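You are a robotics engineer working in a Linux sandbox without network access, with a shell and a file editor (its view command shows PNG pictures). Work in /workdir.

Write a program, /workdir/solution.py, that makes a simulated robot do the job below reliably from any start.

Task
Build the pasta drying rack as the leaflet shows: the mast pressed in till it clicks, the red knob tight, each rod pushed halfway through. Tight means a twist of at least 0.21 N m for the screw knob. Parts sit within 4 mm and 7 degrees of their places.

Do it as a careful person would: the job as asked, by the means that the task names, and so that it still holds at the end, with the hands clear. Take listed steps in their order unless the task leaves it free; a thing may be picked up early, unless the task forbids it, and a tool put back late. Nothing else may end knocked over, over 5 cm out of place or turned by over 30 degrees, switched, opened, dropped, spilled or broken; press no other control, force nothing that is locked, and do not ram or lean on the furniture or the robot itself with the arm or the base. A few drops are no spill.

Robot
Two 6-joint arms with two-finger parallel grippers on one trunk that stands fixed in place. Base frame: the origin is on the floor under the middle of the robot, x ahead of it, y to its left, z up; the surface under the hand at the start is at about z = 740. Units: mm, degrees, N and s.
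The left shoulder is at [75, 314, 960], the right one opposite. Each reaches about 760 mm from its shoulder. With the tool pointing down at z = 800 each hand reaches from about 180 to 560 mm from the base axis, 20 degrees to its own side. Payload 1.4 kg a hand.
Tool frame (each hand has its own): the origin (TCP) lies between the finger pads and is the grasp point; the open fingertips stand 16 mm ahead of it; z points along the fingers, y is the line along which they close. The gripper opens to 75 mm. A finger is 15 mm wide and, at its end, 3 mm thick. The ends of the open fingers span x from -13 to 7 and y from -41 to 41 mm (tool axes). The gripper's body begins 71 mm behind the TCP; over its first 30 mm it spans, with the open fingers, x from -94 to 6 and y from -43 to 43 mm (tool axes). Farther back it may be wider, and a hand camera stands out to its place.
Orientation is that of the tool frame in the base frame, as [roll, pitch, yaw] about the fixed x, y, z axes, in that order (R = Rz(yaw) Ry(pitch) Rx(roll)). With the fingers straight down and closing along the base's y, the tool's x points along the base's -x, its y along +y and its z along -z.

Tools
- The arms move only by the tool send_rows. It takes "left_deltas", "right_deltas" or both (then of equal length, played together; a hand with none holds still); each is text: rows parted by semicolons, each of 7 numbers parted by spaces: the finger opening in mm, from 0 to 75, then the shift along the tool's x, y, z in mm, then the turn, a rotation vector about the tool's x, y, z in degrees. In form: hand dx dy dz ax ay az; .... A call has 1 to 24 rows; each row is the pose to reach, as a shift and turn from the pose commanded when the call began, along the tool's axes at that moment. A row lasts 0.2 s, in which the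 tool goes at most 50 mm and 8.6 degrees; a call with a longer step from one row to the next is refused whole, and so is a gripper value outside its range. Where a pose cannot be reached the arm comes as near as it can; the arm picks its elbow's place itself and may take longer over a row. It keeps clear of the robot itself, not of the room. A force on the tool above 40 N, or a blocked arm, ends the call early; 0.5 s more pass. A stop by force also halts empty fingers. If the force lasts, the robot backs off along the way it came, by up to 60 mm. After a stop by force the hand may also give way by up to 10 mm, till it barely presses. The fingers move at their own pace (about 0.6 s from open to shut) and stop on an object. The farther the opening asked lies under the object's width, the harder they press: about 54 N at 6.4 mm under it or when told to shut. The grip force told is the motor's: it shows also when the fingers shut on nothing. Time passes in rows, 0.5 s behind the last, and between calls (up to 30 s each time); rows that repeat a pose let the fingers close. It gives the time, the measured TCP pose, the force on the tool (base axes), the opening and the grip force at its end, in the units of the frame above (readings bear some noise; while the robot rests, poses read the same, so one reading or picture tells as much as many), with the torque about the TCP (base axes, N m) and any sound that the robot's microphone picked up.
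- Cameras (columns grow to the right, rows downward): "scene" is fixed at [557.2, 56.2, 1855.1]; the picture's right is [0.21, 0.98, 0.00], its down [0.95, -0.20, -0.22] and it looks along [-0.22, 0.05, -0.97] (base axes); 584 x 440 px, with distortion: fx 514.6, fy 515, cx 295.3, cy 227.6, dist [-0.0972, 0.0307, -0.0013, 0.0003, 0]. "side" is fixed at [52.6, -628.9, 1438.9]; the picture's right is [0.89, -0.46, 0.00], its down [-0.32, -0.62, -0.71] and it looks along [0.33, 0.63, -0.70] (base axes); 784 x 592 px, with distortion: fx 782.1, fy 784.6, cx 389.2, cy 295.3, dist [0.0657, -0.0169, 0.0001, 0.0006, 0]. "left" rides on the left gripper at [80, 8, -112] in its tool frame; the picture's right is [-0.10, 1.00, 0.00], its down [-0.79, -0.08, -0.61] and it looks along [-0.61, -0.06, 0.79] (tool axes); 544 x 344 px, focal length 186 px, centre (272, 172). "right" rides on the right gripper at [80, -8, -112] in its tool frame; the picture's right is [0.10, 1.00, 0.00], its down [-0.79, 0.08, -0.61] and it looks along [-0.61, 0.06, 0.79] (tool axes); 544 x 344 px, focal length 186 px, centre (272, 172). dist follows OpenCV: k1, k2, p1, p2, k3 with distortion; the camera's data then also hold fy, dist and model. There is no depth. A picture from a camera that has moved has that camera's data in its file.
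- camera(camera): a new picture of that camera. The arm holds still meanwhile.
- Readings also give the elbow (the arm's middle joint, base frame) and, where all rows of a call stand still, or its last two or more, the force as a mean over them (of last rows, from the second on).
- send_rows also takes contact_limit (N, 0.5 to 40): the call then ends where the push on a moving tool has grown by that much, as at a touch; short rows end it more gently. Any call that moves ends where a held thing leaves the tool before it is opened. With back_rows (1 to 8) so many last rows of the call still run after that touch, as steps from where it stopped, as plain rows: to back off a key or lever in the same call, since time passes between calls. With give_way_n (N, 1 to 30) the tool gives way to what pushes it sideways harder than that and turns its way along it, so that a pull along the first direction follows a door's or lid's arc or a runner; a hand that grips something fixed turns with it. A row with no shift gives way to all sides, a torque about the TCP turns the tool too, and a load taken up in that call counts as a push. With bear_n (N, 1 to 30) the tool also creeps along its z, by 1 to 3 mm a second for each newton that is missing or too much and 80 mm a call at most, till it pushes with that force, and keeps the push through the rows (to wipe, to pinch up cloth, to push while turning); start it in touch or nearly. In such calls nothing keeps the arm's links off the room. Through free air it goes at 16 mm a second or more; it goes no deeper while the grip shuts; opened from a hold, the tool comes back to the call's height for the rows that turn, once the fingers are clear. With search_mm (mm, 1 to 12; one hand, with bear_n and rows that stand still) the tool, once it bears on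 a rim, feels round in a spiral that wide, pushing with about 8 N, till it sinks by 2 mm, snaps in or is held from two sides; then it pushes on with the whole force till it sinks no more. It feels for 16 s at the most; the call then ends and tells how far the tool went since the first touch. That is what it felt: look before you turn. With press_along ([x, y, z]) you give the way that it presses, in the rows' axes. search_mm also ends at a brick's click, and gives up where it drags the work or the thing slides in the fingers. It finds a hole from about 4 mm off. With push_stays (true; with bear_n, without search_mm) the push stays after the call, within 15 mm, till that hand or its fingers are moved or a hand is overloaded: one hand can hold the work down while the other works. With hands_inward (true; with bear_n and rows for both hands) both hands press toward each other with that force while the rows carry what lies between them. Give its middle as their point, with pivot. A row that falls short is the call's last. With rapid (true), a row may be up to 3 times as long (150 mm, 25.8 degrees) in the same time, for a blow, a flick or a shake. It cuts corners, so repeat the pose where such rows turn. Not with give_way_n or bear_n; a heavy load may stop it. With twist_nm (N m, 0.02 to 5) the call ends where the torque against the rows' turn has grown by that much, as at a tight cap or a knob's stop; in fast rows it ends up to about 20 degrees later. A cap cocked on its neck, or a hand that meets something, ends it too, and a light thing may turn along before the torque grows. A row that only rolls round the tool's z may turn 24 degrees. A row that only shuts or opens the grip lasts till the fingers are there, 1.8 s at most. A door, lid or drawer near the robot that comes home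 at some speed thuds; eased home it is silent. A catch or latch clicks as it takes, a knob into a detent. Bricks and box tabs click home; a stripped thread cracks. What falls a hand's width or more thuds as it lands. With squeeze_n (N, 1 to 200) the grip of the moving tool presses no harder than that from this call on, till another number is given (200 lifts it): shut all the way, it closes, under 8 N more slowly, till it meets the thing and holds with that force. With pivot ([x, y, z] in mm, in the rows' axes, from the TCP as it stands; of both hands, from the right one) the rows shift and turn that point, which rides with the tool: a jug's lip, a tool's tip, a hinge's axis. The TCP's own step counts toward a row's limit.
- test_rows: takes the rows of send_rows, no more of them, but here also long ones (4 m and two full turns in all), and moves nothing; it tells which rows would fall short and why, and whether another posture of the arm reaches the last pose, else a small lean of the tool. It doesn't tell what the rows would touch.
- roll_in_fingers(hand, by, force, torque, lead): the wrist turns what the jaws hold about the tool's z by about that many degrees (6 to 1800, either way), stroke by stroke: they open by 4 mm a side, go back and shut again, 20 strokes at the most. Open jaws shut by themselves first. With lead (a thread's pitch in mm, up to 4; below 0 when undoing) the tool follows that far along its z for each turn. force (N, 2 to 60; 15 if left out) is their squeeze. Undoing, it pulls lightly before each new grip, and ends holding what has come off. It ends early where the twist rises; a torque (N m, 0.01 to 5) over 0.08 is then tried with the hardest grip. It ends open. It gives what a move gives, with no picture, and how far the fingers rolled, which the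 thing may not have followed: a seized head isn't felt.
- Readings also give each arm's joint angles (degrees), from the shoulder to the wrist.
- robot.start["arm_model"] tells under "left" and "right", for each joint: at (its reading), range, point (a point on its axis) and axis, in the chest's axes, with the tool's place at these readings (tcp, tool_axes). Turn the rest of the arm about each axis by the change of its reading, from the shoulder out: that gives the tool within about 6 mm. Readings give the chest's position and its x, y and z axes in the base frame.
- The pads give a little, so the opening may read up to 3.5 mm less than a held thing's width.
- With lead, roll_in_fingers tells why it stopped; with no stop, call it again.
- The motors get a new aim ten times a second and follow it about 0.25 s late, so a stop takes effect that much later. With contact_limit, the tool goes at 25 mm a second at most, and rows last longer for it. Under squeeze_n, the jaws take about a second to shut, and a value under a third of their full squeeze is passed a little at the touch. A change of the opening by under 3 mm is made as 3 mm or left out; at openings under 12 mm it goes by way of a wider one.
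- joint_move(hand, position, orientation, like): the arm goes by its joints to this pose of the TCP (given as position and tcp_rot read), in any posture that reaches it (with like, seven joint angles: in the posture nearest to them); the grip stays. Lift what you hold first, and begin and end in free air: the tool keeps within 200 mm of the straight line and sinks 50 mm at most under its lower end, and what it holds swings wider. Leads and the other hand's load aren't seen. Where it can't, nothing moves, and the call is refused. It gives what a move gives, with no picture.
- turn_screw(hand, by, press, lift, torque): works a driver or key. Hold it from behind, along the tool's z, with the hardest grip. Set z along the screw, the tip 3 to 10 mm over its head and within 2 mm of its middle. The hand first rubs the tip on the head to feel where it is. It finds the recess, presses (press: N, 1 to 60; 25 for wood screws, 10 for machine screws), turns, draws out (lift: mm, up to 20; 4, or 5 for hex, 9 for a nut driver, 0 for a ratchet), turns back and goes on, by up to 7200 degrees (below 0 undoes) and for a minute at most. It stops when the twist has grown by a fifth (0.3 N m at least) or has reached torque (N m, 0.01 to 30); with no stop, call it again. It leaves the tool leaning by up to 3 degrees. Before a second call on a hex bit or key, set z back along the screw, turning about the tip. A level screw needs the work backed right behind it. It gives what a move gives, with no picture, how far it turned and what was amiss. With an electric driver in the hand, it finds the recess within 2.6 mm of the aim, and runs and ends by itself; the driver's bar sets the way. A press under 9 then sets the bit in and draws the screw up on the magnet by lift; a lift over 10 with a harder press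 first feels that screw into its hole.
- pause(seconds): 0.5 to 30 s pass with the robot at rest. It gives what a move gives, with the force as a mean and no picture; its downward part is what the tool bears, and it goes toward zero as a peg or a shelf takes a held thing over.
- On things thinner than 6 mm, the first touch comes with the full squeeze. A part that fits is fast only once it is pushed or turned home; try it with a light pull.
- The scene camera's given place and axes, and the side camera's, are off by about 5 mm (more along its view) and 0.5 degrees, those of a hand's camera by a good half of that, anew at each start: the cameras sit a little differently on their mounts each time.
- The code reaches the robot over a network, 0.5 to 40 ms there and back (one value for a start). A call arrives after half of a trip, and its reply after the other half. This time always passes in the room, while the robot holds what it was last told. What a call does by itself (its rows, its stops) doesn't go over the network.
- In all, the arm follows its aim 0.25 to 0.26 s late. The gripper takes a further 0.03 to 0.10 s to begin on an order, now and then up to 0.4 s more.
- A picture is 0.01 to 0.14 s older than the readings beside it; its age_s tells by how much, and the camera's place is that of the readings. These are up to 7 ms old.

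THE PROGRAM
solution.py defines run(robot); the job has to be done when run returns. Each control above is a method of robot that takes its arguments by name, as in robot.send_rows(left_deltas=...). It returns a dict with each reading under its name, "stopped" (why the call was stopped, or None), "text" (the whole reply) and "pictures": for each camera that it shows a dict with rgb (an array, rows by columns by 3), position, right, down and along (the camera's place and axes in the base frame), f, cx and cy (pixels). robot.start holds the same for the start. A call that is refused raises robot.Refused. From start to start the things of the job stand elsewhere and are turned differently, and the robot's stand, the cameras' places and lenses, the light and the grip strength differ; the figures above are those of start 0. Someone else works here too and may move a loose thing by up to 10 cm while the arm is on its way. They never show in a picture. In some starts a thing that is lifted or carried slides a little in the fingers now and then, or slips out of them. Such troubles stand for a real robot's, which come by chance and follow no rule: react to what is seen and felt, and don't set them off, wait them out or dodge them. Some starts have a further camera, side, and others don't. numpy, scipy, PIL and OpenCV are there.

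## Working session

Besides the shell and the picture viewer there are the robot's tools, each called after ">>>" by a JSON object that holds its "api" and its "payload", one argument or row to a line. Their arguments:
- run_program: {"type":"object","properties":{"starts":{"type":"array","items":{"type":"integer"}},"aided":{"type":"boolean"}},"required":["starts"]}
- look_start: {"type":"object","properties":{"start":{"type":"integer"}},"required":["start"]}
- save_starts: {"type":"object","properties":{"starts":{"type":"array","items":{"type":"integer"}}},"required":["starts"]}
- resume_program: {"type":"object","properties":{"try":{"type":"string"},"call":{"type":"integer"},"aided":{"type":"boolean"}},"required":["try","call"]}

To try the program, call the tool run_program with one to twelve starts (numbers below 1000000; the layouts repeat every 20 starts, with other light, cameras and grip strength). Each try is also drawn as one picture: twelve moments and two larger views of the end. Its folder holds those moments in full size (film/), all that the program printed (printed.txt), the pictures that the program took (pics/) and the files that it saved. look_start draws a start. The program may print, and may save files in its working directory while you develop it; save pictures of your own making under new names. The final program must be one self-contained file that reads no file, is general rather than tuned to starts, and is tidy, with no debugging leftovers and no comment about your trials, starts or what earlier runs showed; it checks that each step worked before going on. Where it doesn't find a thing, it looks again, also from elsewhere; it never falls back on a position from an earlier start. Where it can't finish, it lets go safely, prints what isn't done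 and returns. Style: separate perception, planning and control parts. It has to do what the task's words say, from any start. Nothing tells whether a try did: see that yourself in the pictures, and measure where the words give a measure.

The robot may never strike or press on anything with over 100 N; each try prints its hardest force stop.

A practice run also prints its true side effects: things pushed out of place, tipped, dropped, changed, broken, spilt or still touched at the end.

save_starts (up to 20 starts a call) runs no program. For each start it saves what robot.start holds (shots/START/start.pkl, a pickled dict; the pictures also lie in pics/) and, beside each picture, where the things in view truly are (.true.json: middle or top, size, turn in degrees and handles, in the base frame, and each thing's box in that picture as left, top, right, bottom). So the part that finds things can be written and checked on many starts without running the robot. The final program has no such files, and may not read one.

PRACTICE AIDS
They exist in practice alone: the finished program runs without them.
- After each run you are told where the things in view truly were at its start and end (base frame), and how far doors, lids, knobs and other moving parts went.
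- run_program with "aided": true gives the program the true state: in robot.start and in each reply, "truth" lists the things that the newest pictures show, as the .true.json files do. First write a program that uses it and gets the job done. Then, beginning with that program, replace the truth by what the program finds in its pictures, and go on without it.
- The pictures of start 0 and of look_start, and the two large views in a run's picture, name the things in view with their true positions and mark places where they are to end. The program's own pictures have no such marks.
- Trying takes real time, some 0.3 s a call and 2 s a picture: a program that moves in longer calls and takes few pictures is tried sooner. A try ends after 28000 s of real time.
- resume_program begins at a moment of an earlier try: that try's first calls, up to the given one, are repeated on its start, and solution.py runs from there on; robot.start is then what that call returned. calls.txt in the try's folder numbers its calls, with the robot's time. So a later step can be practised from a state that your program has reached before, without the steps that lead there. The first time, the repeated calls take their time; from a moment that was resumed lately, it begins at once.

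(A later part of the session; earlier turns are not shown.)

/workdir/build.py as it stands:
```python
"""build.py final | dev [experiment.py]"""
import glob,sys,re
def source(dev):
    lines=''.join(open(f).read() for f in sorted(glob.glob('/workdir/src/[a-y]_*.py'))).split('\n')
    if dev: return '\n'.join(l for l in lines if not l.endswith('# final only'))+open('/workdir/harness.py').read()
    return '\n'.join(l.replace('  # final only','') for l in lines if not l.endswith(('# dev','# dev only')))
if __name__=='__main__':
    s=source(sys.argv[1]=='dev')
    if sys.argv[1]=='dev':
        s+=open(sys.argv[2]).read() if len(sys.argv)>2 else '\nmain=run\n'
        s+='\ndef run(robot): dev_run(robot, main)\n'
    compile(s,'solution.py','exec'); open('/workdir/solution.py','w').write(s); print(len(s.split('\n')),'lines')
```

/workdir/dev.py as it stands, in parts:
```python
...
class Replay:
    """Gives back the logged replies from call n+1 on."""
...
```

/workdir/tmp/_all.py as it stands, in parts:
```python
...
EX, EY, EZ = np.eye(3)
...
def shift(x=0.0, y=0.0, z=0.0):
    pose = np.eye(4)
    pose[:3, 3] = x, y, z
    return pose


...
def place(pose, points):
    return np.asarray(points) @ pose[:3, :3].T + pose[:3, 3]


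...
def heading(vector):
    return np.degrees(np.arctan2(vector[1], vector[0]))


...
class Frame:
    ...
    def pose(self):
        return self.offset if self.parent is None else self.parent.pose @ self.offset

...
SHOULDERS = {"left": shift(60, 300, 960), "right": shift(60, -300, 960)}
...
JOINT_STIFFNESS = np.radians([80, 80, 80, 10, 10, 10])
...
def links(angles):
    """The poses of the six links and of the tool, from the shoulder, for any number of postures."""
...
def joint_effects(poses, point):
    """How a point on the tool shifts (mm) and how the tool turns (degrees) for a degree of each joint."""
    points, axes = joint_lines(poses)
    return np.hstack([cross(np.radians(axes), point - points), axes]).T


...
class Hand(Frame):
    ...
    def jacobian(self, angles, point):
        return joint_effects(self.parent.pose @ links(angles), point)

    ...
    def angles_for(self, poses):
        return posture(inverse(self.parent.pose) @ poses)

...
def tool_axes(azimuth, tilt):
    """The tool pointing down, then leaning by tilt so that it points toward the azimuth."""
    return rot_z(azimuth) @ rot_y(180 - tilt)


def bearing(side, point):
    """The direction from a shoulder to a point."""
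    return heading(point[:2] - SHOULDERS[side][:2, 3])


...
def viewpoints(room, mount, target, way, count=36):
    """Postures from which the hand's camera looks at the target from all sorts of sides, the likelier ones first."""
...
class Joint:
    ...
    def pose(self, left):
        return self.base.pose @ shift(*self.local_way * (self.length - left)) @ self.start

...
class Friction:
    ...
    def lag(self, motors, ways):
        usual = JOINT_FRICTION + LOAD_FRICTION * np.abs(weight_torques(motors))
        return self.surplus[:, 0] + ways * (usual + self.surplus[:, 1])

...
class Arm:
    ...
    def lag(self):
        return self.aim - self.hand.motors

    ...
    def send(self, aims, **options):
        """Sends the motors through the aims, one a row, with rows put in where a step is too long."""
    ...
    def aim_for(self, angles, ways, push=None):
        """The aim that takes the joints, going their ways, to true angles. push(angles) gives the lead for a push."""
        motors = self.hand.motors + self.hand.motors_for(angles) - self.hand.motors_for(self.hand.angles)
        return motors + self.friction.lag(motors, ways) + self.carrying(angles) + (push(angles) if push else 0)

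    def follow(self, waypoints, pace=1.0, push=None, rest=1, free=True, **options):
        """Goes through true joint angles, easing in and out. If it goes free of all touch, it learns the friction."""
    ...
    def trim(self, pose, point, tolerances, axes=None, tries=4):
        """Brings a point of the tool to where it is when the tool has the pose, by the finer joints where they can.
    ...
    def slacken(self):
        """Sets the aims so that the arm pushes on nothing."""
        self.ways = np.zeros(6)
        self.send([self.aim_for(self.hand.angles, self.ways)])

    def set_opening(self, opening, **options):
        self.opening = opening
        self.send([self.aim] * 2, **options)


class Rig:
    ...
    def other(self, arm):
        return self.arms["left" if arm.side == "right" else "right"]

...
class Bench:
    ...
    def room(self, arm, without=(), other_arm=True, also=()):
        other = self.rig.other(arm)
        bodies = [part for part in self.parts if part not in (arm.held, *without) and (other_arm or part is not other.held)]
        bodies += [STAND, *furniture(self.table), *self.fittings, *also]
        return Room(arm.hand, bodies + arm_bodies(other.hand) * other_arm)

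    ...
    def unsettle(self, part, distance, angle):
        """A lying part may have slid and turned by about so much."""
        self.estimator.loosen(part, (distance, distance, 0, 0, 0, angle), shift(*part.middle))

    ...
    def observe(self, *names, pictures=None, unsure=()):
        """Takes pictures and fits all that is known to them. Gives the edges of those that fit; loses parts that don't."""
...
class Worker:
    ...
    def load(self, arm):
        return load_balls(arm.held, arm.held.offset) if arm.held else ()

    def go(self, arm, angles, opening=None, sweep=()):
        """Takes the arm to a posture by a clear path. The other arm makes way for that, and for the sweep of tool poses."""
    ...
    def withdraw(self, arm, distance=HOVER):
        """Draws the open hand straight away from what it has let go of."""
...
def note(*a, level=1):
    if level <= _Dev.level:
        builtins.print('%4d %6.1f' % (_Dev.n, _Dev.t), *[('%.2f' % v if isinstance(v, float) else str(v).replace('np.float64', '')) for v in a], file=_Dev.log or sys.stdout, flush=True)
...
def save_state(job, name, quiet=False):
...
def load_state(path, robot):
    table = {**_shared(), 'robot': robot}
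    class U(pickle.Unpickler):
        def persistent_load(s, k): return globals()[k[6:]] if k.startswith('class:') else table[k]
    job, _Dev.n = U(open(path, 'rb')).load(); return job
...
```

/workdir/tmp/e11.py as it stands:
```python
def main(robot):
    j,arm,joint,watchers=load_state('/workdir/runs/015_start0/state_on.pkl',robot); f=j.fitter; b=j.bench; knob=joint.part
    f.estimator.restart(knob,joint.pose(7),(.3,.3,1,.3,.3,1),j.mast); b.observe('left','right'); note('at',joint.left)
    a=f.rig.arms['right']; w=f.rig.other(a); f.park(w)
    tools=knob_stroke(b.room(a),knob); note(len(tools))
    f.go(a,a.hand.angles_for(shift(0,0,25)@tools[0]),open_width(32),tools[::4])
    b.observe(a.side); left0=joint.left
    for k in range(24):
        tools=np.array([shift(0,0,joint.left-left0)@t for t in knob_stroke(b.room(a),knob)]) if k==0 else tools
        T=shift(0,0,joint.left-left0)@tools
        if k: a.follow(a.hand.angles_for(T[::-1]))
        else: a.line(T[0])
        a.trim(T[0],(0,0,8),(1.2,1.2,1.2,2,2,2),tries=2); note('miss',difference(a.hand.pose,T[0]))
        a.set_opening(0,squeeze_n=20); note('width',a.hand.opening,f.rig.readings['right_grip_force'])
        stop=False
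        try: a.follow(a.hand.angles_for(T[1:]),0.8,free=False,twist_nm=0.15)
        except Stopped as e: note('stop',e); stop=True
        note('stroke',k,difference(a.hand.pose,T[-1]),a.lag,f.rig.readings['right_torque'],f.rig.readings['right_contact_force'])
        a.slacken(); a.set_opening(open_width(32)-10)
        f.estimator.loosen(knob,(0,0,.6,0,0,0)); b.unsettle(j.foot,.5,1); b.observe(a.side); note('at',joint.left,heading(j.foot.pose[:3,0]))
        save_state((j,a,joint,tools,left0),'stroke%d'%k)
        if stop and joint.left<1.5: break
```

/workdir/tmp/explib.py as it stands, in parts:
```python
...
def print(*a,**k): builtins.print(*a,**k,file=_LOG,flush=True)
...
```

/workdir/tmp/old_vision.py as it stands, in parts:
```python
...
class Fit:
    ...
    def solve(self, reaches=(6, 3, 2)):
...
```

```bash
cd /workdir; grep -v " pic \|STATE\|miss \|width" runs/016_start0/log.txt | cut -c1-190 | awk 'NR<12 || NR>36'; grep "miss \|width" runs/016_start0/log.txt | head -8
```

```text
 302    0.0 at 6.93
 303  463.7 25
 311  482.9 stroke 0 [0.37 -0.87 3.18 -0.01 -0.10 0.58] [0.27 1.33 -0.87 1.40 0.90 1.55] [-0.17, 0.13, 0.09] [-0.9, -3.1, 1.2]
 314  484.7 at 6.84 89.99
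 318  500.1 stroke 1 [0.96 -0.88 1.16 -0.25 0.17 0.40] [0.37 1.46 -1.13 1.36 0.96 1.34] [-0.1, 0.15, 0.08] [-0.5, -3.6, 0.0]
 321  502.5 at 6.08 89.98
 326  520.2 stroke 2 [-0.21 -0.45 -0.19 -0.10 0.55 0.27] [0.31 1.20 -1.01 0.88 1.23 0.82] [-0.03, 0.12, 0.08] [-0.8, -3.7, 0.7]
 329  522.0 at 5.37 89.86
 334  538.0 stroke 3 [-0.67 -0.37 0.68 -0.02 0.20 0.49] [0.19 1.50 -1.38 1.34 1.04 1.14] [-0.09, 0.14, 0.07] [-0.2, -3.8, 0.0]
 337  540.0 at 5.01 89.92
 341  550.6 !! stopped in row 8 (right hand): the torque grew by the amount asked; the commanded pose is now the measured one
 426  742.2 stroke 14 [0.63 -1.02 -0.38 -0.48 0.25 0.32] [0.32 1.12 -1.05 1.01 1.25 1.31] [-0.16, 0.11, 0.12] [-0.4, -4.4, -0.5]
 429  744.5 at 1.81 87.76
 433  761.4 stroke 15 [1.33 -1.03 -0.27 -0.29 0.21 0.17] [0.43 0.97 -0.75 0.80 0.94 1.11] [-0.05, 0.04, 0.04] [0.1, -4.5, 0.2]
 436  763.3 at 1.35 87.86
 440  779.4 stroke 16 [0.99 -0.88 0.35 -0.22 0.01 0.60] [0.37 1.32 -1.19 1.36 0.93 1.74] [-0.15, 0.18, 0.09] [0.1, -3.5, 1.0]
 443  781.8 at 0.93 87.97
 447  797.8 stroke 17 [1.80 -0.76 0.15 -0.31 0.39 -0.03] [0.49 0.70 -0.09 0.34 0.98 0.79] [-0.01, 0.03, 0.06] [-0.2, -3.6, 0.7]
 450  799.4 at 0.72 87.86
 454  815.1 stroke 18 [1.24 -1.09 -0.36 -0.33 0.28 0.41] [0.45 1.44 -1.47 1.62 1.01 1.39] [-0.07, 0.09, 0.09] [-0.8, -4.9, -0.5]
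 457  816.9 at 0.28 87.97
 462  833.8 stroke 19 [-0.03 -0.87 1.11 -0.38 0.27 0.47] [0.26 1.17 -0.88 0.65 0.96 1.30] [-0.14, 0.05, 0.1] [-1.3, -4.7, -0.3]
 465  835.7 at 0.13 88.02
 470  847.7 !! stopped in row 10 (right hand): the torque grew by the amount asked; the commanded pose is now the measured one
 471  848.4 stop stopped in row 10 (right hand): the torque grew by the amount asked; the commanded pose is now the measured one
 471  848.4 stroke 20 [4.43 -10.63 4.09 -0.88 -0.78 78.84] [-0.03 0.02 -0.03 0.09 -0.01 -0.10] [0.05, 0.05, -0.03] [0.2, -0.6, 0.1]
 474  850.2 at 0.08 87.58
 474  850.2 END cpu 7 real 778
 308  472.3 miss [-0.01 -0.29 3.11 -0.23 0.22 -0.06]
 309  474.6 width 31.10 15.70
 315  489.8 miss [-0.86 0.35 -0.16 -0.19 -0.22 -0.14]
 316  491.8 width 31.30 16.10
 323  508.3 miss [-0.24 -0.81 -1.00 0.09 0.12 0.05]
 324  510.2 width 31.30 16.00
 331  527.9 miss [0.90 -1.01 -0.12 0.19 0.20 -0.18]
 332  529.8 width 31.30 16.00
```

```bash
cd /workdir && grep -v " pic \|STATE\|miss \|width" runs/016_start0/log.txt | cut -c1-190 | awk 'NR>=11 && NR<=37'; cat runs/016_start0/printed.txt | tail -5; grep -c . runs/016_start0/calls.txt
```

```text
 341  550.6 !! stopped in row 8 (right hand): the torque grew by the amount asked; the commanded pose is now the measured one
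 342  551.4 stop stopped in row 8 (right hand): the torque grew by the amount asked; the commanded pose is now the measured one
 342  551.4 stroke 4 [6.58 -8.94 0.10 -0.08 -1.11 96.55] [0.06 0.01 -0.03 -0.02 0.52 0.39] [0.01, 0.17, 0.08] [1.2, 1.6, 0.4]
 345  553.2 at 5.51 89.82
 350  574.1 stroke 5 [0.78 -0.93 0.34 -0.04 0.01 0.29] [0.35 1.21 -1.07 1.32 0.87 1.13] [-0.12, 0.1, 0.04] [-0.6, -1.5, -0.5]
 353  575.9 at 4.75 89.05
 357  591.2 stroke 6 [0.99 -0.64 0.06 -0.22 0.76 0.45] [0.55 1.01 -0.62 0.97 1.52 1.32] [-0.08, 0.14, 0.07] [0.8, -2.6, 0.3]
 360  593.0 at 4.53 88.95
 366  612.0 stroke 7 [-0.37 -0.29 -1.58 -0.01 0.63 -0.13] [0.32 1.04 -0.92 0.51 1.26 0.14] [0.1, 0.09, 0.06] [-0.3, -2.0, -0.1]
 369  613.9 at 4.33 89.14
 373  623.1 !! stopped in row 5 (right hand): the torque grew by the amount asked; the commanded pose is now the measured one
 374  623.9 stop stopped in row 5 (right hand): the torque grew by the amount asked; the commanded pose is now the measured one
 374  623.9 stroke 8 [7.80 -8.81 0.90 -0.35 -0.88 109.77] [0.02 -0.00 -0.01 -0.11 0.23 0.39] [-0.08, 0.29, 0.07] [1.1, 1.6, 0.5]
 377  625.8 at 4.05 88.63
 384  645.8 stroke 9 [-2.13 -0.04 2.05 -0.35 0.16 0.77] [0.31 1.60 -1.33 0.71 1.24 1.51] [-0.05, 0.12, 0.07] [-1.0, -3.0, -0.4]
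 387  647.7 at 3.80 88.00
 391  657.4 !! stopped in row 5 (right hand): the torque grew by the amount asked; the commanded pose is now the measured one
 392  658.1 stop stopped in row 5 (right hand): the torque grew by the amount asked; the commanded pose is now the measured one
 392  658.1 stroke 10 [8.42 -8.50 0.18 0.18 -0.46 114.14] [-0.02 0.05 -0.10 0.01 0.11 0.20] [-0.07, 0.28, -0.01] [-0.4, 0.8, -0.8]
 395  660.0 at 3.67 87.28
 401  681.7 stroke 11 [1.24 -0.87 1.45 -0.42 0.20 0.37] [0.38 1.39 -0.82 1.12 0.91 1.34] [-0.11, 0.12, 0.1] [0.0, -3.1, 0.9]
 404  684.3 at 3.40 87.64
 409  701.2 stroke 12 [0.32 -0.62 0.61 -0.18 0.37 0.53] [0.35 1.59 -1.42 1.57 1.15 1.40] [-0.07, 0.14, 0.09] [-1.4, -4.4, -0.5]
 412  703.1 at 2.96 87.58
 417  720.5 stroke 13 [-0.47 -0.52 0.73 -0.41 0.08 0.82] [0.16 1.60 -1.52 1.42 0.90 1.73] [-0.11, 0.18, 0.06] [0.0, -5.2, 0.0]
 420  722.9 at 2.37 87.70
 426  742.2 stroke 14 [0.63 -1.02 -0.38 -0.48 0.25 0.32] [0.32 1.12 -1.05 1.01 1.25 1.31] [-0.16, 0.11, 0.12] [-0.4, -4.4, -0.5]
474
```

View /workdir/runs/016_start0/film.png

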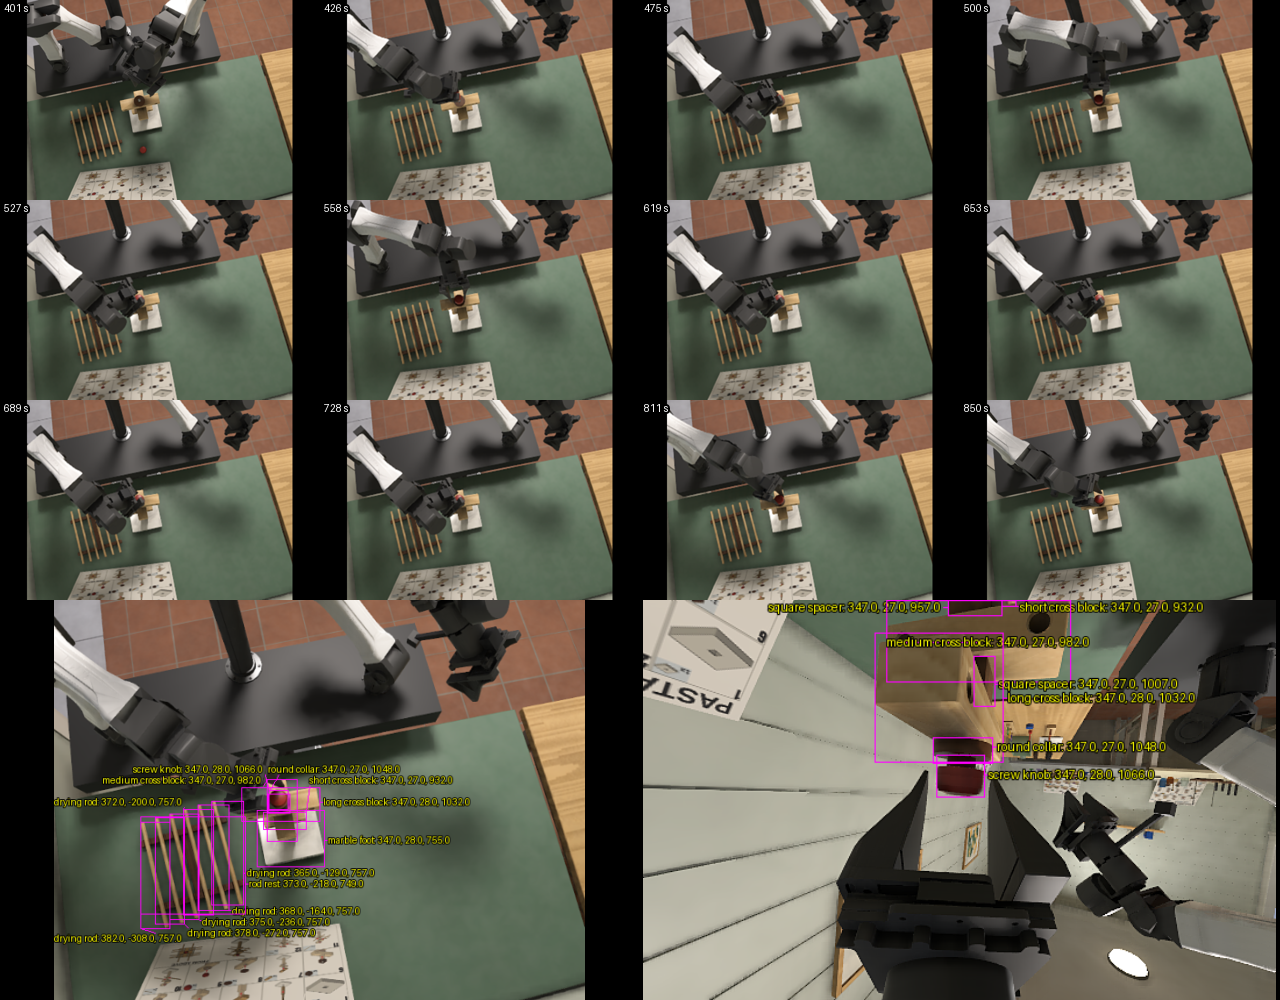

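```bash
cd /workdir
cat > tmp/tq.py <<'E'
from dev import *
run=sys.argv[1]; rp=Replay(run); tr=pickle.load(open(f'runs/{run}/traces.pkl','rb'))
for n,side,start,wanted,motors,aim,ways,free,held,carry in tr[int(sys.argv[2]):int(sys.argv[3])]:
    name,k,o=rp.log[n-rp.first]
    P=SHOULDERS[side]@links(motors); J=joint_effects(P,P[6,:3,3]); Jr=np.vstack([np.degrees(J[:3])/1000,J[3:]])
    w=np.linalg.solve(Jr.T,JOINT_STIFFNESS*(aim-motors)); rep=np.r_[o[side+'_contact_force'],o[side+'_torque']]
    dq=np.linalg.solve(Jr,[0,0,0,0,0,1])
    print(n,len(k[side+'_deltas'].split(';')),'%.1f'%(o['t']-rp.log[n-rp.first-1][2].get('t',0)),-w,rep,'tau/k',Jr.T@-rep/JOINT_STIFFNESS,aim-motors,dq)
E
./py tmp/tq.py 016_start0 4 22
```

```text
308 1 0.8 [3.56 2.49 -0.31 -0.52 0.58 0.61] [-1.30 0.30 -1.30 -0.04 -0.04 0.00] tau/k [-0.35 -0.27 -0.32 -1.29 -0.23 -0.15] [-0.16 -1.01 -0.25 0.52 -0.55 -0.39] [-0.04 1.13 -1.81 2.05 -0.28 -1.69]
311 13 4.4 [-1.98 -19.44 -12.14 3.56 -3.03 4.62] [-0.90 -3.10 1.20 -0.17 0.13 0.09] tau/k [0.37 0.46 -0.18 -4.54 -1.47 2.02] [0.27 1.33 -0.87 1.40 0.90 1.55] [-0.07 -0.97 1.53 -1.80 -0.36 -1.60]
315 22 489.8 [-25.44 -4.65 -16.75 4.18 -4.12 -6.05] [-5.00 -0.80 -3.10 -0.03 -0.07 -0.04] tau/k [-0.93 -0.45 -0.99 -5.83 0.04 -1.05] [-0.40 1.40 -1.32 1.26 -1.14 -0.84] [-0.05 1.08 -1.72 1.99 -0.30 -1.68]
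318 13 3.9 [-2.78 -23.13 -14.78 4.22 -3.62 5.31] [-0.50 -3.60 0.00 -0.10 0.15 0.08] tau/k [0.58 0.17 -0.42 -4.91 -1.05 1.79] [0.37 1.46 -1.13 1.36 0.96 1.34] [-0.07 -0.97 1.54 -1.80 -0.35 -1.60]
322 22 507.6 [-25.33 -4.16 -16.87 4.17 -4.11 -6.15] [-3.90 -1.40 -3.20 -0.03 -0.05 -0.05] tau/k [-0.55 -0.55 -0.98 -5.24 -0.90 -0.95] [-0.42 1.28 -1.36 1.54 -1.23 -1.17] [-0.05 1.08 -1.71 1.98 -0.30 -1.68]
323 1 0.7 [-17.89 -2.40 -11.70 2.70 -2.93 -4.27] [-3.70 -0.60 -3.10 -0.03 -0.07 -0.04] tau/k [-0.67 -0.55 -0.89 -4.40 -0.63 -0.72] [-0.44 0.88 -0.96 0.94 -1.39 -0.56] [-0.04 1.10 -1.74 2.02 -0.29 -1.70]
326 13 5.1 [-2.68 -19.53 -12.57 3.61 -2.96 4.36] [-0.80 -3.70 0.70 -0.03 0.12 0.08] tau/k [0.53 0.44 -0.25 -4.56 -1.26 1.49] [0.31 1.20 -1.01 0.88 1.23 0.82] [-0.07 -0.96 1.52 -1.78 -0.34 -1.59]
330 22 527.1 [-19.80 -2.98 -12.60 3.02 -3.24 -4.65] [-5.50 -1.70 -3.30 -0.07 -0.04 -0.03] tau/k [-0.86 -0.47 -1.15 -7.18 -0.38 -1.40] [-0.49 1.08 -1.00 0.95 -1.34 -0.71] [-0.04 1.08 -1.71 1.98 -0.29 -1.68]
331 1 0.8 [-13.87 -2.30 -8.97 2.12 -2.27 -3.28] [-4.10 -1.10 -1.40 -0.05 -0.05 -0.07] tau/k [-0.63 -0.04 -0.62 -4.89 0.28 -1.11] [-0.26 0.74 -0.73 0.56 -1.11 -0.29] [-0.04 1.10 -1.75 2.03 -0.29 -1.71]
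334 13 3.9 [-3.93 -25.01 -16.63 4.60 -4.09 5.70] [-0.20 -3.80 0.00 -0.09 0.14 0.07] tau/k [0.69 0.18 -0.42 -4.88 -1.36 1.73] [0.19 1.50 -1.38 1.34 1.04 1.14] [-0.07 -0.96 1.50 -1.78 -0.35 -1.59]
338 22 545.1 [-16.39 -2.45 -10.51 2.53 -2.70 -3.96] [-4.20 -0.90 -3.10 -0.05 -0.03 -0.07] tau/k [-0.71 -0.55 -0.97 -5.35 -0.49 -1.17] [-0.33 0.88 -0.83 0.95 -1.20 -0.78] [-0.04 1.08 -1.72 1.99 -0.29 -1.68]
339 1 0.8 [-12.17 -0.92 -7.56 1.67 -2.01 -2.99] [-0.80 -0.10 -0.60 -0.08 -0.02 -0.05] tau/k [-0.12 -0.13 -0.20 -1.11 -0.50 -0.39] [-0.39 0.62 -0.59 0.78 -1.29 -0.75] [-0.04 1.10 -1.75 2.04 -0.29 -1.71]
347 18 4.1 [-11.21 -1.21 -6.39 1.53 -1.87 -2.76] [-4.80 -1.00 -2.80 -0.06 -0.02 -0.04] tau/k [-0.84 -0.42 -0.96 -6.00 -0.02 -1.29] [-0.29 0.76 -0.43 0.62 -1.16 -0.87] [-0.04 1.09 -1.74 2.01 -0.29 -1.69]
350 13 4.9 [-2.27 -20.37 -13.21 3.73 -3.20 4.70] [-0.60 -1.50 -0.50 -0.12 0.10 0.04] tau/k [0.15 -0.12 -0.36 -2.91 0.07 1.18] [0.35 1.21 -1.07 1.32 0.87 1.13] [-0.07 -0.96 1.51 -1.79 -0.35 -1.60]
354 22 581.0 [-23.06 -3.96 -15.19 3.77 -3.74 -5.60] [-5.10 -0.70 -2.30 -0.04 -0.04 -0.06] tau/k [-0.96 -0.25 -0.87 -5.86 0.63 -1.30] [-0.34 1.20 -1.25 1.28 -1.18 -1.07] [-0.04 1.07 -1.70 1.98 -0.30 -1.68]
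357 13 3.5 [-0.39 -14.98 -8.63 2.79 -1.89 3.45] [0.80 -2.60 0.30 -0.08 0.14 0.07] tau/k [0.67 0.14 -0.21 -2.94 -1.47 1.34] [0.55 1.01 -0.62 0.97 1.52 1.32] [-0.07 -0.95 1.50 -1.76 -0.34 -1.58]
361 22 598.2 [-26.98 -5.48 -18.02 4.59 -4.32 -6.48] [-5.40 -0.80 -2.80 -0.05 -0.06 -0.01] tau/k [-1.04 -0.36 -0.98 -6.24 0.40 -1.13] [-0.27 1.43 -1.51 1.25 -0.93 -0.80] [-0.04 1.08 -1.70 1.99 -0.30 -1.69]
362 1 0.7 [-11.00 -2.57 -5.41 1.46 -1.71 -2.32] [-4.00 -0.10 -2.60 -0.02 -0.02 0.00] tau/k [-0.88 -0.44 -0.81 -4.54 0.42 -0.86] [-0.27 0.97 -0.42 -0.82 -0.63 -0.27] [-0.05 1.09 -1.73 2.01 -0.31 -1.70]
```

```bash
cd /workdir && cat > tmp/e12.py <<'E'
def main(robot):
    j,a,joint,tools,left0=load_state('/workdir/runs/016_start0/state_stroke20.pkl',robot); f=j.fitter; b=j.bench; knob=joint.part; h=a.hand
    w=f.rig.other(a)
    vp=viewpoints(b.room(w),w.camera.offset,j.foot.middle+(0,0,60),-EZ); f.go(w,vp[1]); b.observe('left','right')
    c=shift(*place(knob.pose,(0,0,19))); az=bearing('right',knob.middle)
    def tool(t,tilt=32): return c@tool_axes(az+t,tilt)@shift(0,0,-8)
    def rates(): return np.linalg.solve(h.jacobian(h.angles,c[:3,3]),[0,0,0,0,0,-1.0])
    def twist():
        r=rates(); return float((JOINT_STIFFNESS*(a.lag-a.friction.lag(h.motors,np.sign(r))))@r), float((JOINT_STIFFNESS*a.lag)@r)
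    def angle(): return heading(h.pose[:3,2])-az
    a.opening=56
    a.follow(h.angles_for(np.array([tool(t) for t in np.linspace(angle(),34,5)])))
    for grip in (0,1):
        a.trim(tool(34),(0,0,8),(1,1,1,2,2,2))
        if grip: a.set_opening(0,squeeze_n=200); note('width',h.opening,f.rig.readings['right_grip_force'])
        for k,t in enumerate(np.arange(32,-40,-2.0 if grip else -8)):
            q=h.angles_for(tool(t)); a.ways=np.sign(rates()); a.send([a.aim_for(q,a.ways)]*2)
            note(grip,t,angle(),np.array(twist()),f.rig.readings['right_torque'],f.rig.readings['right_contact_force'],a.lag,rates() if not grip else '')
            if grip and k%5==4:
                b.unsettle(j.foot,1,3); b.observe('left'); note('foot',heading(j.foot.pose[:3,0]),j.foot.middle)
            if twist()[0]>1.5 or f.rig.heard.count('crack'): break
        if not grip: a.follow(h.angles_for(np.array([tool(t) for t in np.linspace(angle(),34,9)])))
    a.slacken(); a.set_opening(56); f.withdraw(a); b.unsettle(j.foot,1,3); b.observe('left','right'); note('foot',heading(j.foot.pose[:3,0]),joint.left)
    save_state(j,'tight')
E
sed -i "s/^def main(robot):/Hand.barred=[]\ndef main(robot):/" tmp/e12.py; python3 build.py dev tmp/e12.py
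```

```text
2642 lines
```

>>> {"api": "resume_program", "payload": {
  "try": "016_start0",
  "call": 474
}}

```text
start 0: the program ran to its end; ended at 907 s after 59 calls; force stops 0; side effects: none; picture: runs/017_start0/film.png
truly, at the start (base frame, mm): marble foot middle [339.0, 57.0, 755.0], turned -92.0 degrees; short cross block middle [257.0, 535.0, 752.0], turned -126.0 degrees; drying rod middle [365.0, -129.0, 757.0], turned -85.0 degrees; drying rod middle [368.0, -164.0, 757.0], turned -85.0 degrees; square spacer middle [593.0, 291.0, 753.0], turned -112.0 degrees; medium cross block middle [478.0, 370.0, 752.0], turned -177.0 degrees; drying rod middle [372.0, -200.0, 757.0], turned -85.0 degrees; drying rod middle [375.0, -236.0, 757.0], turned -85.0 degrees; square spacer middle [336.0, 441.0, 753.0], turned 122.0 degrees; long cross block middle [297.0, 297.0, 752.0], turned -51.0 degrees; drying rod middle [378.0, -272.0, 757.0], turned -85.0 degrees; drying rod middle [382.0, -308.0, 757.0], turned -85.0 degrees; round collar middle [601.0, 411.0, 744.0], turned 123.0 degrees; rack mast middle [364.0, 180.0, 754.0], turned -83.0 degrees; screw knob middle [505.0, -12.0, 753.0], turned 36.0 degrees; rod rest middle [373.0, -218.0, 749.0], turned -85.0 degrees
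truly, at the end (base frame, mm): marble foot middle [332.0, 21.0, 755.0], turned -106.0 degrees; short cross block middle [332.0, 21.0, 932.0], turned 74.0 degrees; drying rod middle [365.0, -129.0, 757.0], turned -85.0 degrees; drying rod middle [368.0, -164.0, 757.0], turned -85.0 degrees; square spacer middle [332.0, 21.0, 957.0], turned 73.0 degrees; medium cross block middle [332.0, 21.0, 982.0], turned 163.0 degrees; drying rod middle [372.0, -200.0, 757.0], turned -85.0 degrees; drying rod middle [375.0, -236.0, 757.0], turned -85.0 degrees; square spacer middle [332.0, 21.0, 1007.0], turned 72.0 degrees; long cross block middle [332.0, 21.0, 1032.0], turned -109.0 degrees; drying rod middle [378.0, -272.0, 757.0], turned -85.0 degrees; drying rod middle [382.0, -308.0, 757.0], turned -85.0 degrees; round collar middle [332.0, 20.0, 1048.0], turned 64.0 degrees; rack mast middle [332.0, 21.0, 910.0], turned 164.0 degrees; screw knob middle [332.0, 21.0, 1066.0], turned -42.0 degrees; leaflet middle [660.0, -120.0, 873.0], turned -95.0 degrees
```

```bash
cd /workdir; grep -v " pic \|STATE" runs/017_start0/log.txt | cut -c1-200
```

```text
 479  859.2 0 32 32.74 [0.18 1.65] [0.02, 0.07, 0.03] [4.5, 3.1, 3.1] [0.40 -1.52 0.70 -0.93 0.94 0.57] [0.10 -0.35 0.58 -0.57 0.48 1.05]
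 480  860.1 0 24 24.81 [0.47 1.54] [0.0, 0.05, 0.07] [4.4, 2.4, 2.4] [0.20 -1.59 1.24 -1.40 0.79 0.87] [0.12 -0.23 0.38 -0.41 0.53 1.02]
 481  861.1 0 16 16.63 [0.00 0.79] [-0.03, 0.06, 0.06] [4.2, 2.7, 2.9] [0.25 -1.18 0.64 -0.90 0.89 0.84] [0.13 -0.15 0.24 -0.27 0.57 1.00]
 482  862.0 0 8 8.28 [0.14 0.64] [-0.05, 0.07, 0.04] [4.0, 3.5, 3.5] [0.17 -1.67 1.25 -1.34 0.63 0.89] [0.13 -0.07 0.11 -0.13 0.58 0.98]
 483  862.9 0 0 0.37 [-0.00 0.26] [-0.06, 0.05, 0.03] [2.8, 2.3, 3.0] [0.22 -1.59 1.11 -1.23 0.78 0.89] [0.14 0.00 -0.00 -0.01 0.59 0.97]
 484  863.8 0 -8 -7.40 [-0.03 0.47] [-0.02, 0.06, 0.04] [-2.8, -3.5, -3.5] [0.26 0.72 -0.73 -0.67 0.96 0.85] [0.13 0.07 -0.12 0.11 0.59 0.97]
 485  865.0 0 -16 -15.73 [0.01 0.75] [0.06, -0.02, 0.03] [-0.3, -3.0, -1.8] [0.35 0.98 -0.77 0.99 0.78 0.63] [0.13 0.15 -0.24 0.25 0.58 0.98]
 486  865.9 0 -24 -23.35 [-0.25 0.77] [0.02, 0.02, 0.05] [-1.2, -2.4, -2.1] [0.31 0.75 -0.35 0.73 0.99 0.85] [0.12 0.23 -0.38 0.38 0.55 1.00]
 487  866.8 0 -32 -31.33 [0.43 1.76] [0.05, 0.01, 0.08] [-3.2, -5.1, -3.6] [0.26 1.12 -1.12 1.09 1.01 1.03] [0.11 0.32 -0.53 0.52 0.50 1.04]
 491  873.0 width 30.80 53.90
 492  874.1 1 32.00 33.07 [-0.21 1.39] [0.12, 0.17, 0.3] [5.0, 0.9, 2.1] [0.61 -0.94 0.45 -0.36 1.62 1.43] 
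 493  875.0 1 30.00 30.75 [0.93 2.39] [0.02, 0.16, 0.32] [4.9, 1.7, 4.4] [0.60 -1.45 1.37 -1.11 1.29 2.10] 
 494  875.9 1 28.00 28.61 [0.95 2.31] [0.02, 0.15, 0.43] [4.9, 0.9, 4.7] [0.52 -1.49 1.42 -1.13 1.09 2.45] 
 495  876.8 1 26.00 26.33 [0.18 1.43] [0.02, 0.12, 0.41] [5.6, 1.0, 4.0] [0.50 -1.05 0.64 -0.47 1.01 2.43] 
 496  877.9 1 24.00 24.44 [0.49 1.65] [-0.07, 0.16, 0.41] [5.1, 3.1, 4.0] [0.47 -1.23 0.95 -0.74 0.98 2.66] 
 497  877.9 foot 89.22 [347.77 20.42 755.32]
 498  879.0 1 22.00 22.41 [0.71 1.79] [0.09, 0.11, 0.45] [4.1, 1.7, 3.5] [0.42 -1.42 1.28 -0.95 0.90 2.77] 
 499  880.0 1 20.00 20.68 [0.58 1.59] [0.01, 0.08, 0.46] [4.1, 1.5, 4.7] [0.49 -1.27 1.01 -0.74 1.11 3.00] 
 500  880.9 1 18.00 18.80 [0.43 1.37] [0.03, 0.16, 0.48] [5.0, 1.5, 4.0] [0.48 -1.15 0.78 -0.49 1.19 3.00] 
 501  881.8 1 16.00 16.70 [0.35 1.21] [0.04, 0.16, 0.55] [3.8, 1.6, 3.5] [0.46 -1.06 0.62 -0.35 1.16 3.05] 
 502  882.7 1 14.00 14.86 [0.36 1.15] [0.02, 0.21, 0.59] [5.0, 1.0, 3.1] [0.45 -1.02 0.53 -0.24 1.22 3.27] 
 503  882.7 foot 89.34 [347.96 20.47 755.33]
 504  883.9 1 12.00 13.32 [0.66 1.39] [-0.01, 0.05, 0.58] [3.8, 1.1, 2.6] [0.50 -1.26 0.96 -0.58 1.40 3.73] 
 505  884.8 1 10.00 11.60 [0.73 1.40] [-0.01, 0.09, 0.61] [4.5, 3.0, 3.7] [0.54 -1.29 0.98 -0.57 1.60 3.98] 
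 506  885.7 1 8.00 9.17 [0.62 1.21] [0.04, 0.16, 0.62] [5.3, 3.1, 3.7] [0.45 -1.27 0.96 -0.47 1.35 3.74] 
 507  886.6 1 6.00 7.46 [0.69 1.22] [0.08, 0.2, 0.7] [5.8, 0.8, 3.7] [0.49 -1.35 1.10 -0.57 1.49 3.89] 
 508  887.6 1 4.00 5.42 [0.65 1.11] [0.08, 0.14, 0.68] [2.2, -1.7, -0.2] [0.49 -1.26 0.95 -0.49 1.45 3.93] 
 509  887.6 foot 88.91 [347.73 20.15 755.34]
 510  888.7 1 2.00 3.27 [0.53 0.92] [0.03, 0.17, 0.66] [4.7, 0.6, 2.5] [0.48 -0.78 0.18 0.08 1.37 3.77] 
 511  889.7 1 0.00 1.76 [0.68 1.02] [0.08, 0.08, 0.71] [1.7, -1.4, 0.5] [0.56 -0.79 0.22 -0.00 1.66 4.21] 
 512  890.6 1 -2.00 -0.51 [0.59 0.89] [0.12, 0.09, 0.64] [3.2, -0.6, 1.8] [0.45 -0.74 0.20 -0.16 1.44 3.92] 
 513  891.5 1 -4.00 -2.59 [0.62 0.98] [0.15, 0.09, 0.66] [-1.7, -5.1, 0.1] [0.42 1.07 -0.91 0.78 1.38 3.84] 
 514  892.4 1 -6.00 -4.12 [0.74 1.13] [0.09, 0.07, 0.75] [-1.2, -5.6, 0.3] [0.49 1.06 -0.84 0.61 1.68 4.23] 
 515  892.4 foot 85.27 [345.29 17.13 755.34]
 516  893.5 1 -8.00 -6.42 [0.71 1.17] [0.13, 0.16, 0.72] [-1.5, -4.3, -0.1] [0.52 1.19 -0.91 0.35 1.56 3.94] 
 517  894.4 1 -10.00 -8.19 [0.75 1.25] [0.09, 0.1, 0.7] [-1.0, -5.7, 0.1] [0.56 1.16 -0.79 -0.00 1.76 4.08] 
 518  895.4 1 -12.00 -10.14 [0.66 1.22] [0.2, 0.1, 0.62] [-1.7, -5.5, 0.3] [0.48 1.10 -0.56 -0.44 1.82 3.92] 
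 519  896.3 1 -14.00 -11.61 [0.84 1.44] [0.09, 0.11, 0.72] [-1.8, -6.7, 0.4] [0.55 1.24 -0.73 -0.46 2.18 4.31] 
 520  897.2 1 -16.00 -13.86 [0.87 1.55] [0.2, 0.13, 0.72] [-1.9, -5.5, -0.3] [0.48 1.38 -0.92 -0.51 2.09 4.16] 
 521  897.2 poor 1 strays []
 521  897.2 foot 85.27 [345.29 17.13 755.34]
 522  898.3 1 -18.00 -15.90 [0.82 1.56] [0.23, 0.15, 0.71] [-2.6, -6.1, 0.9] [0.39 1.43 -0.88 -0.76 2.11 3.87] 
 523  899.2 1 -20.00 -17.58 [0.42 1.22] [0.19, 0.23, 0.77] [-1.4, -4.7, 0.7] [0.41 0.95 -0.04 -1.52 2.47 4.08] 
 524  900.1 1 -22.00 -19.02 [0.90 1.74] [0.14, 0.15, 0.79] [-1.6, -6.0, -0.5] [0.49 1.31 -0.63 -1.02 2.79 4.61] 
 525  901.0 1 -24.00 -21.52 [0.36 1.28] [0.23, 0.22, 0.71] [-1.4, -6.4, 0.4] [0.45 0.99 -0.04 -1.70 2.74 4.04] 
 526  902.0 1 -26.00 -23.31 [1.03 2.00] [0.17, 0.2, 0.77] [-3.1, -6.2, 0.2] [0.45 1.48 -0.87 -1.07 2.82 4.33] 
 527  902.0 poor 1 strays []
 527  902.0 foot 85.27 [345.29 17.13 755.34]
 528  903.0 1 -28.00 -25.29 [1.67 2.71] [0.22, 0.21, 0.77] [-2.7, -6.4, 0.6] [0.42 1.98 -1.63 -0.56 2.78 4.27] 
 533  906.6 poor 1 strays []
 533  906.6 foot 75.71 -0.01
 533  906.6 END cpu 3 real 159
```

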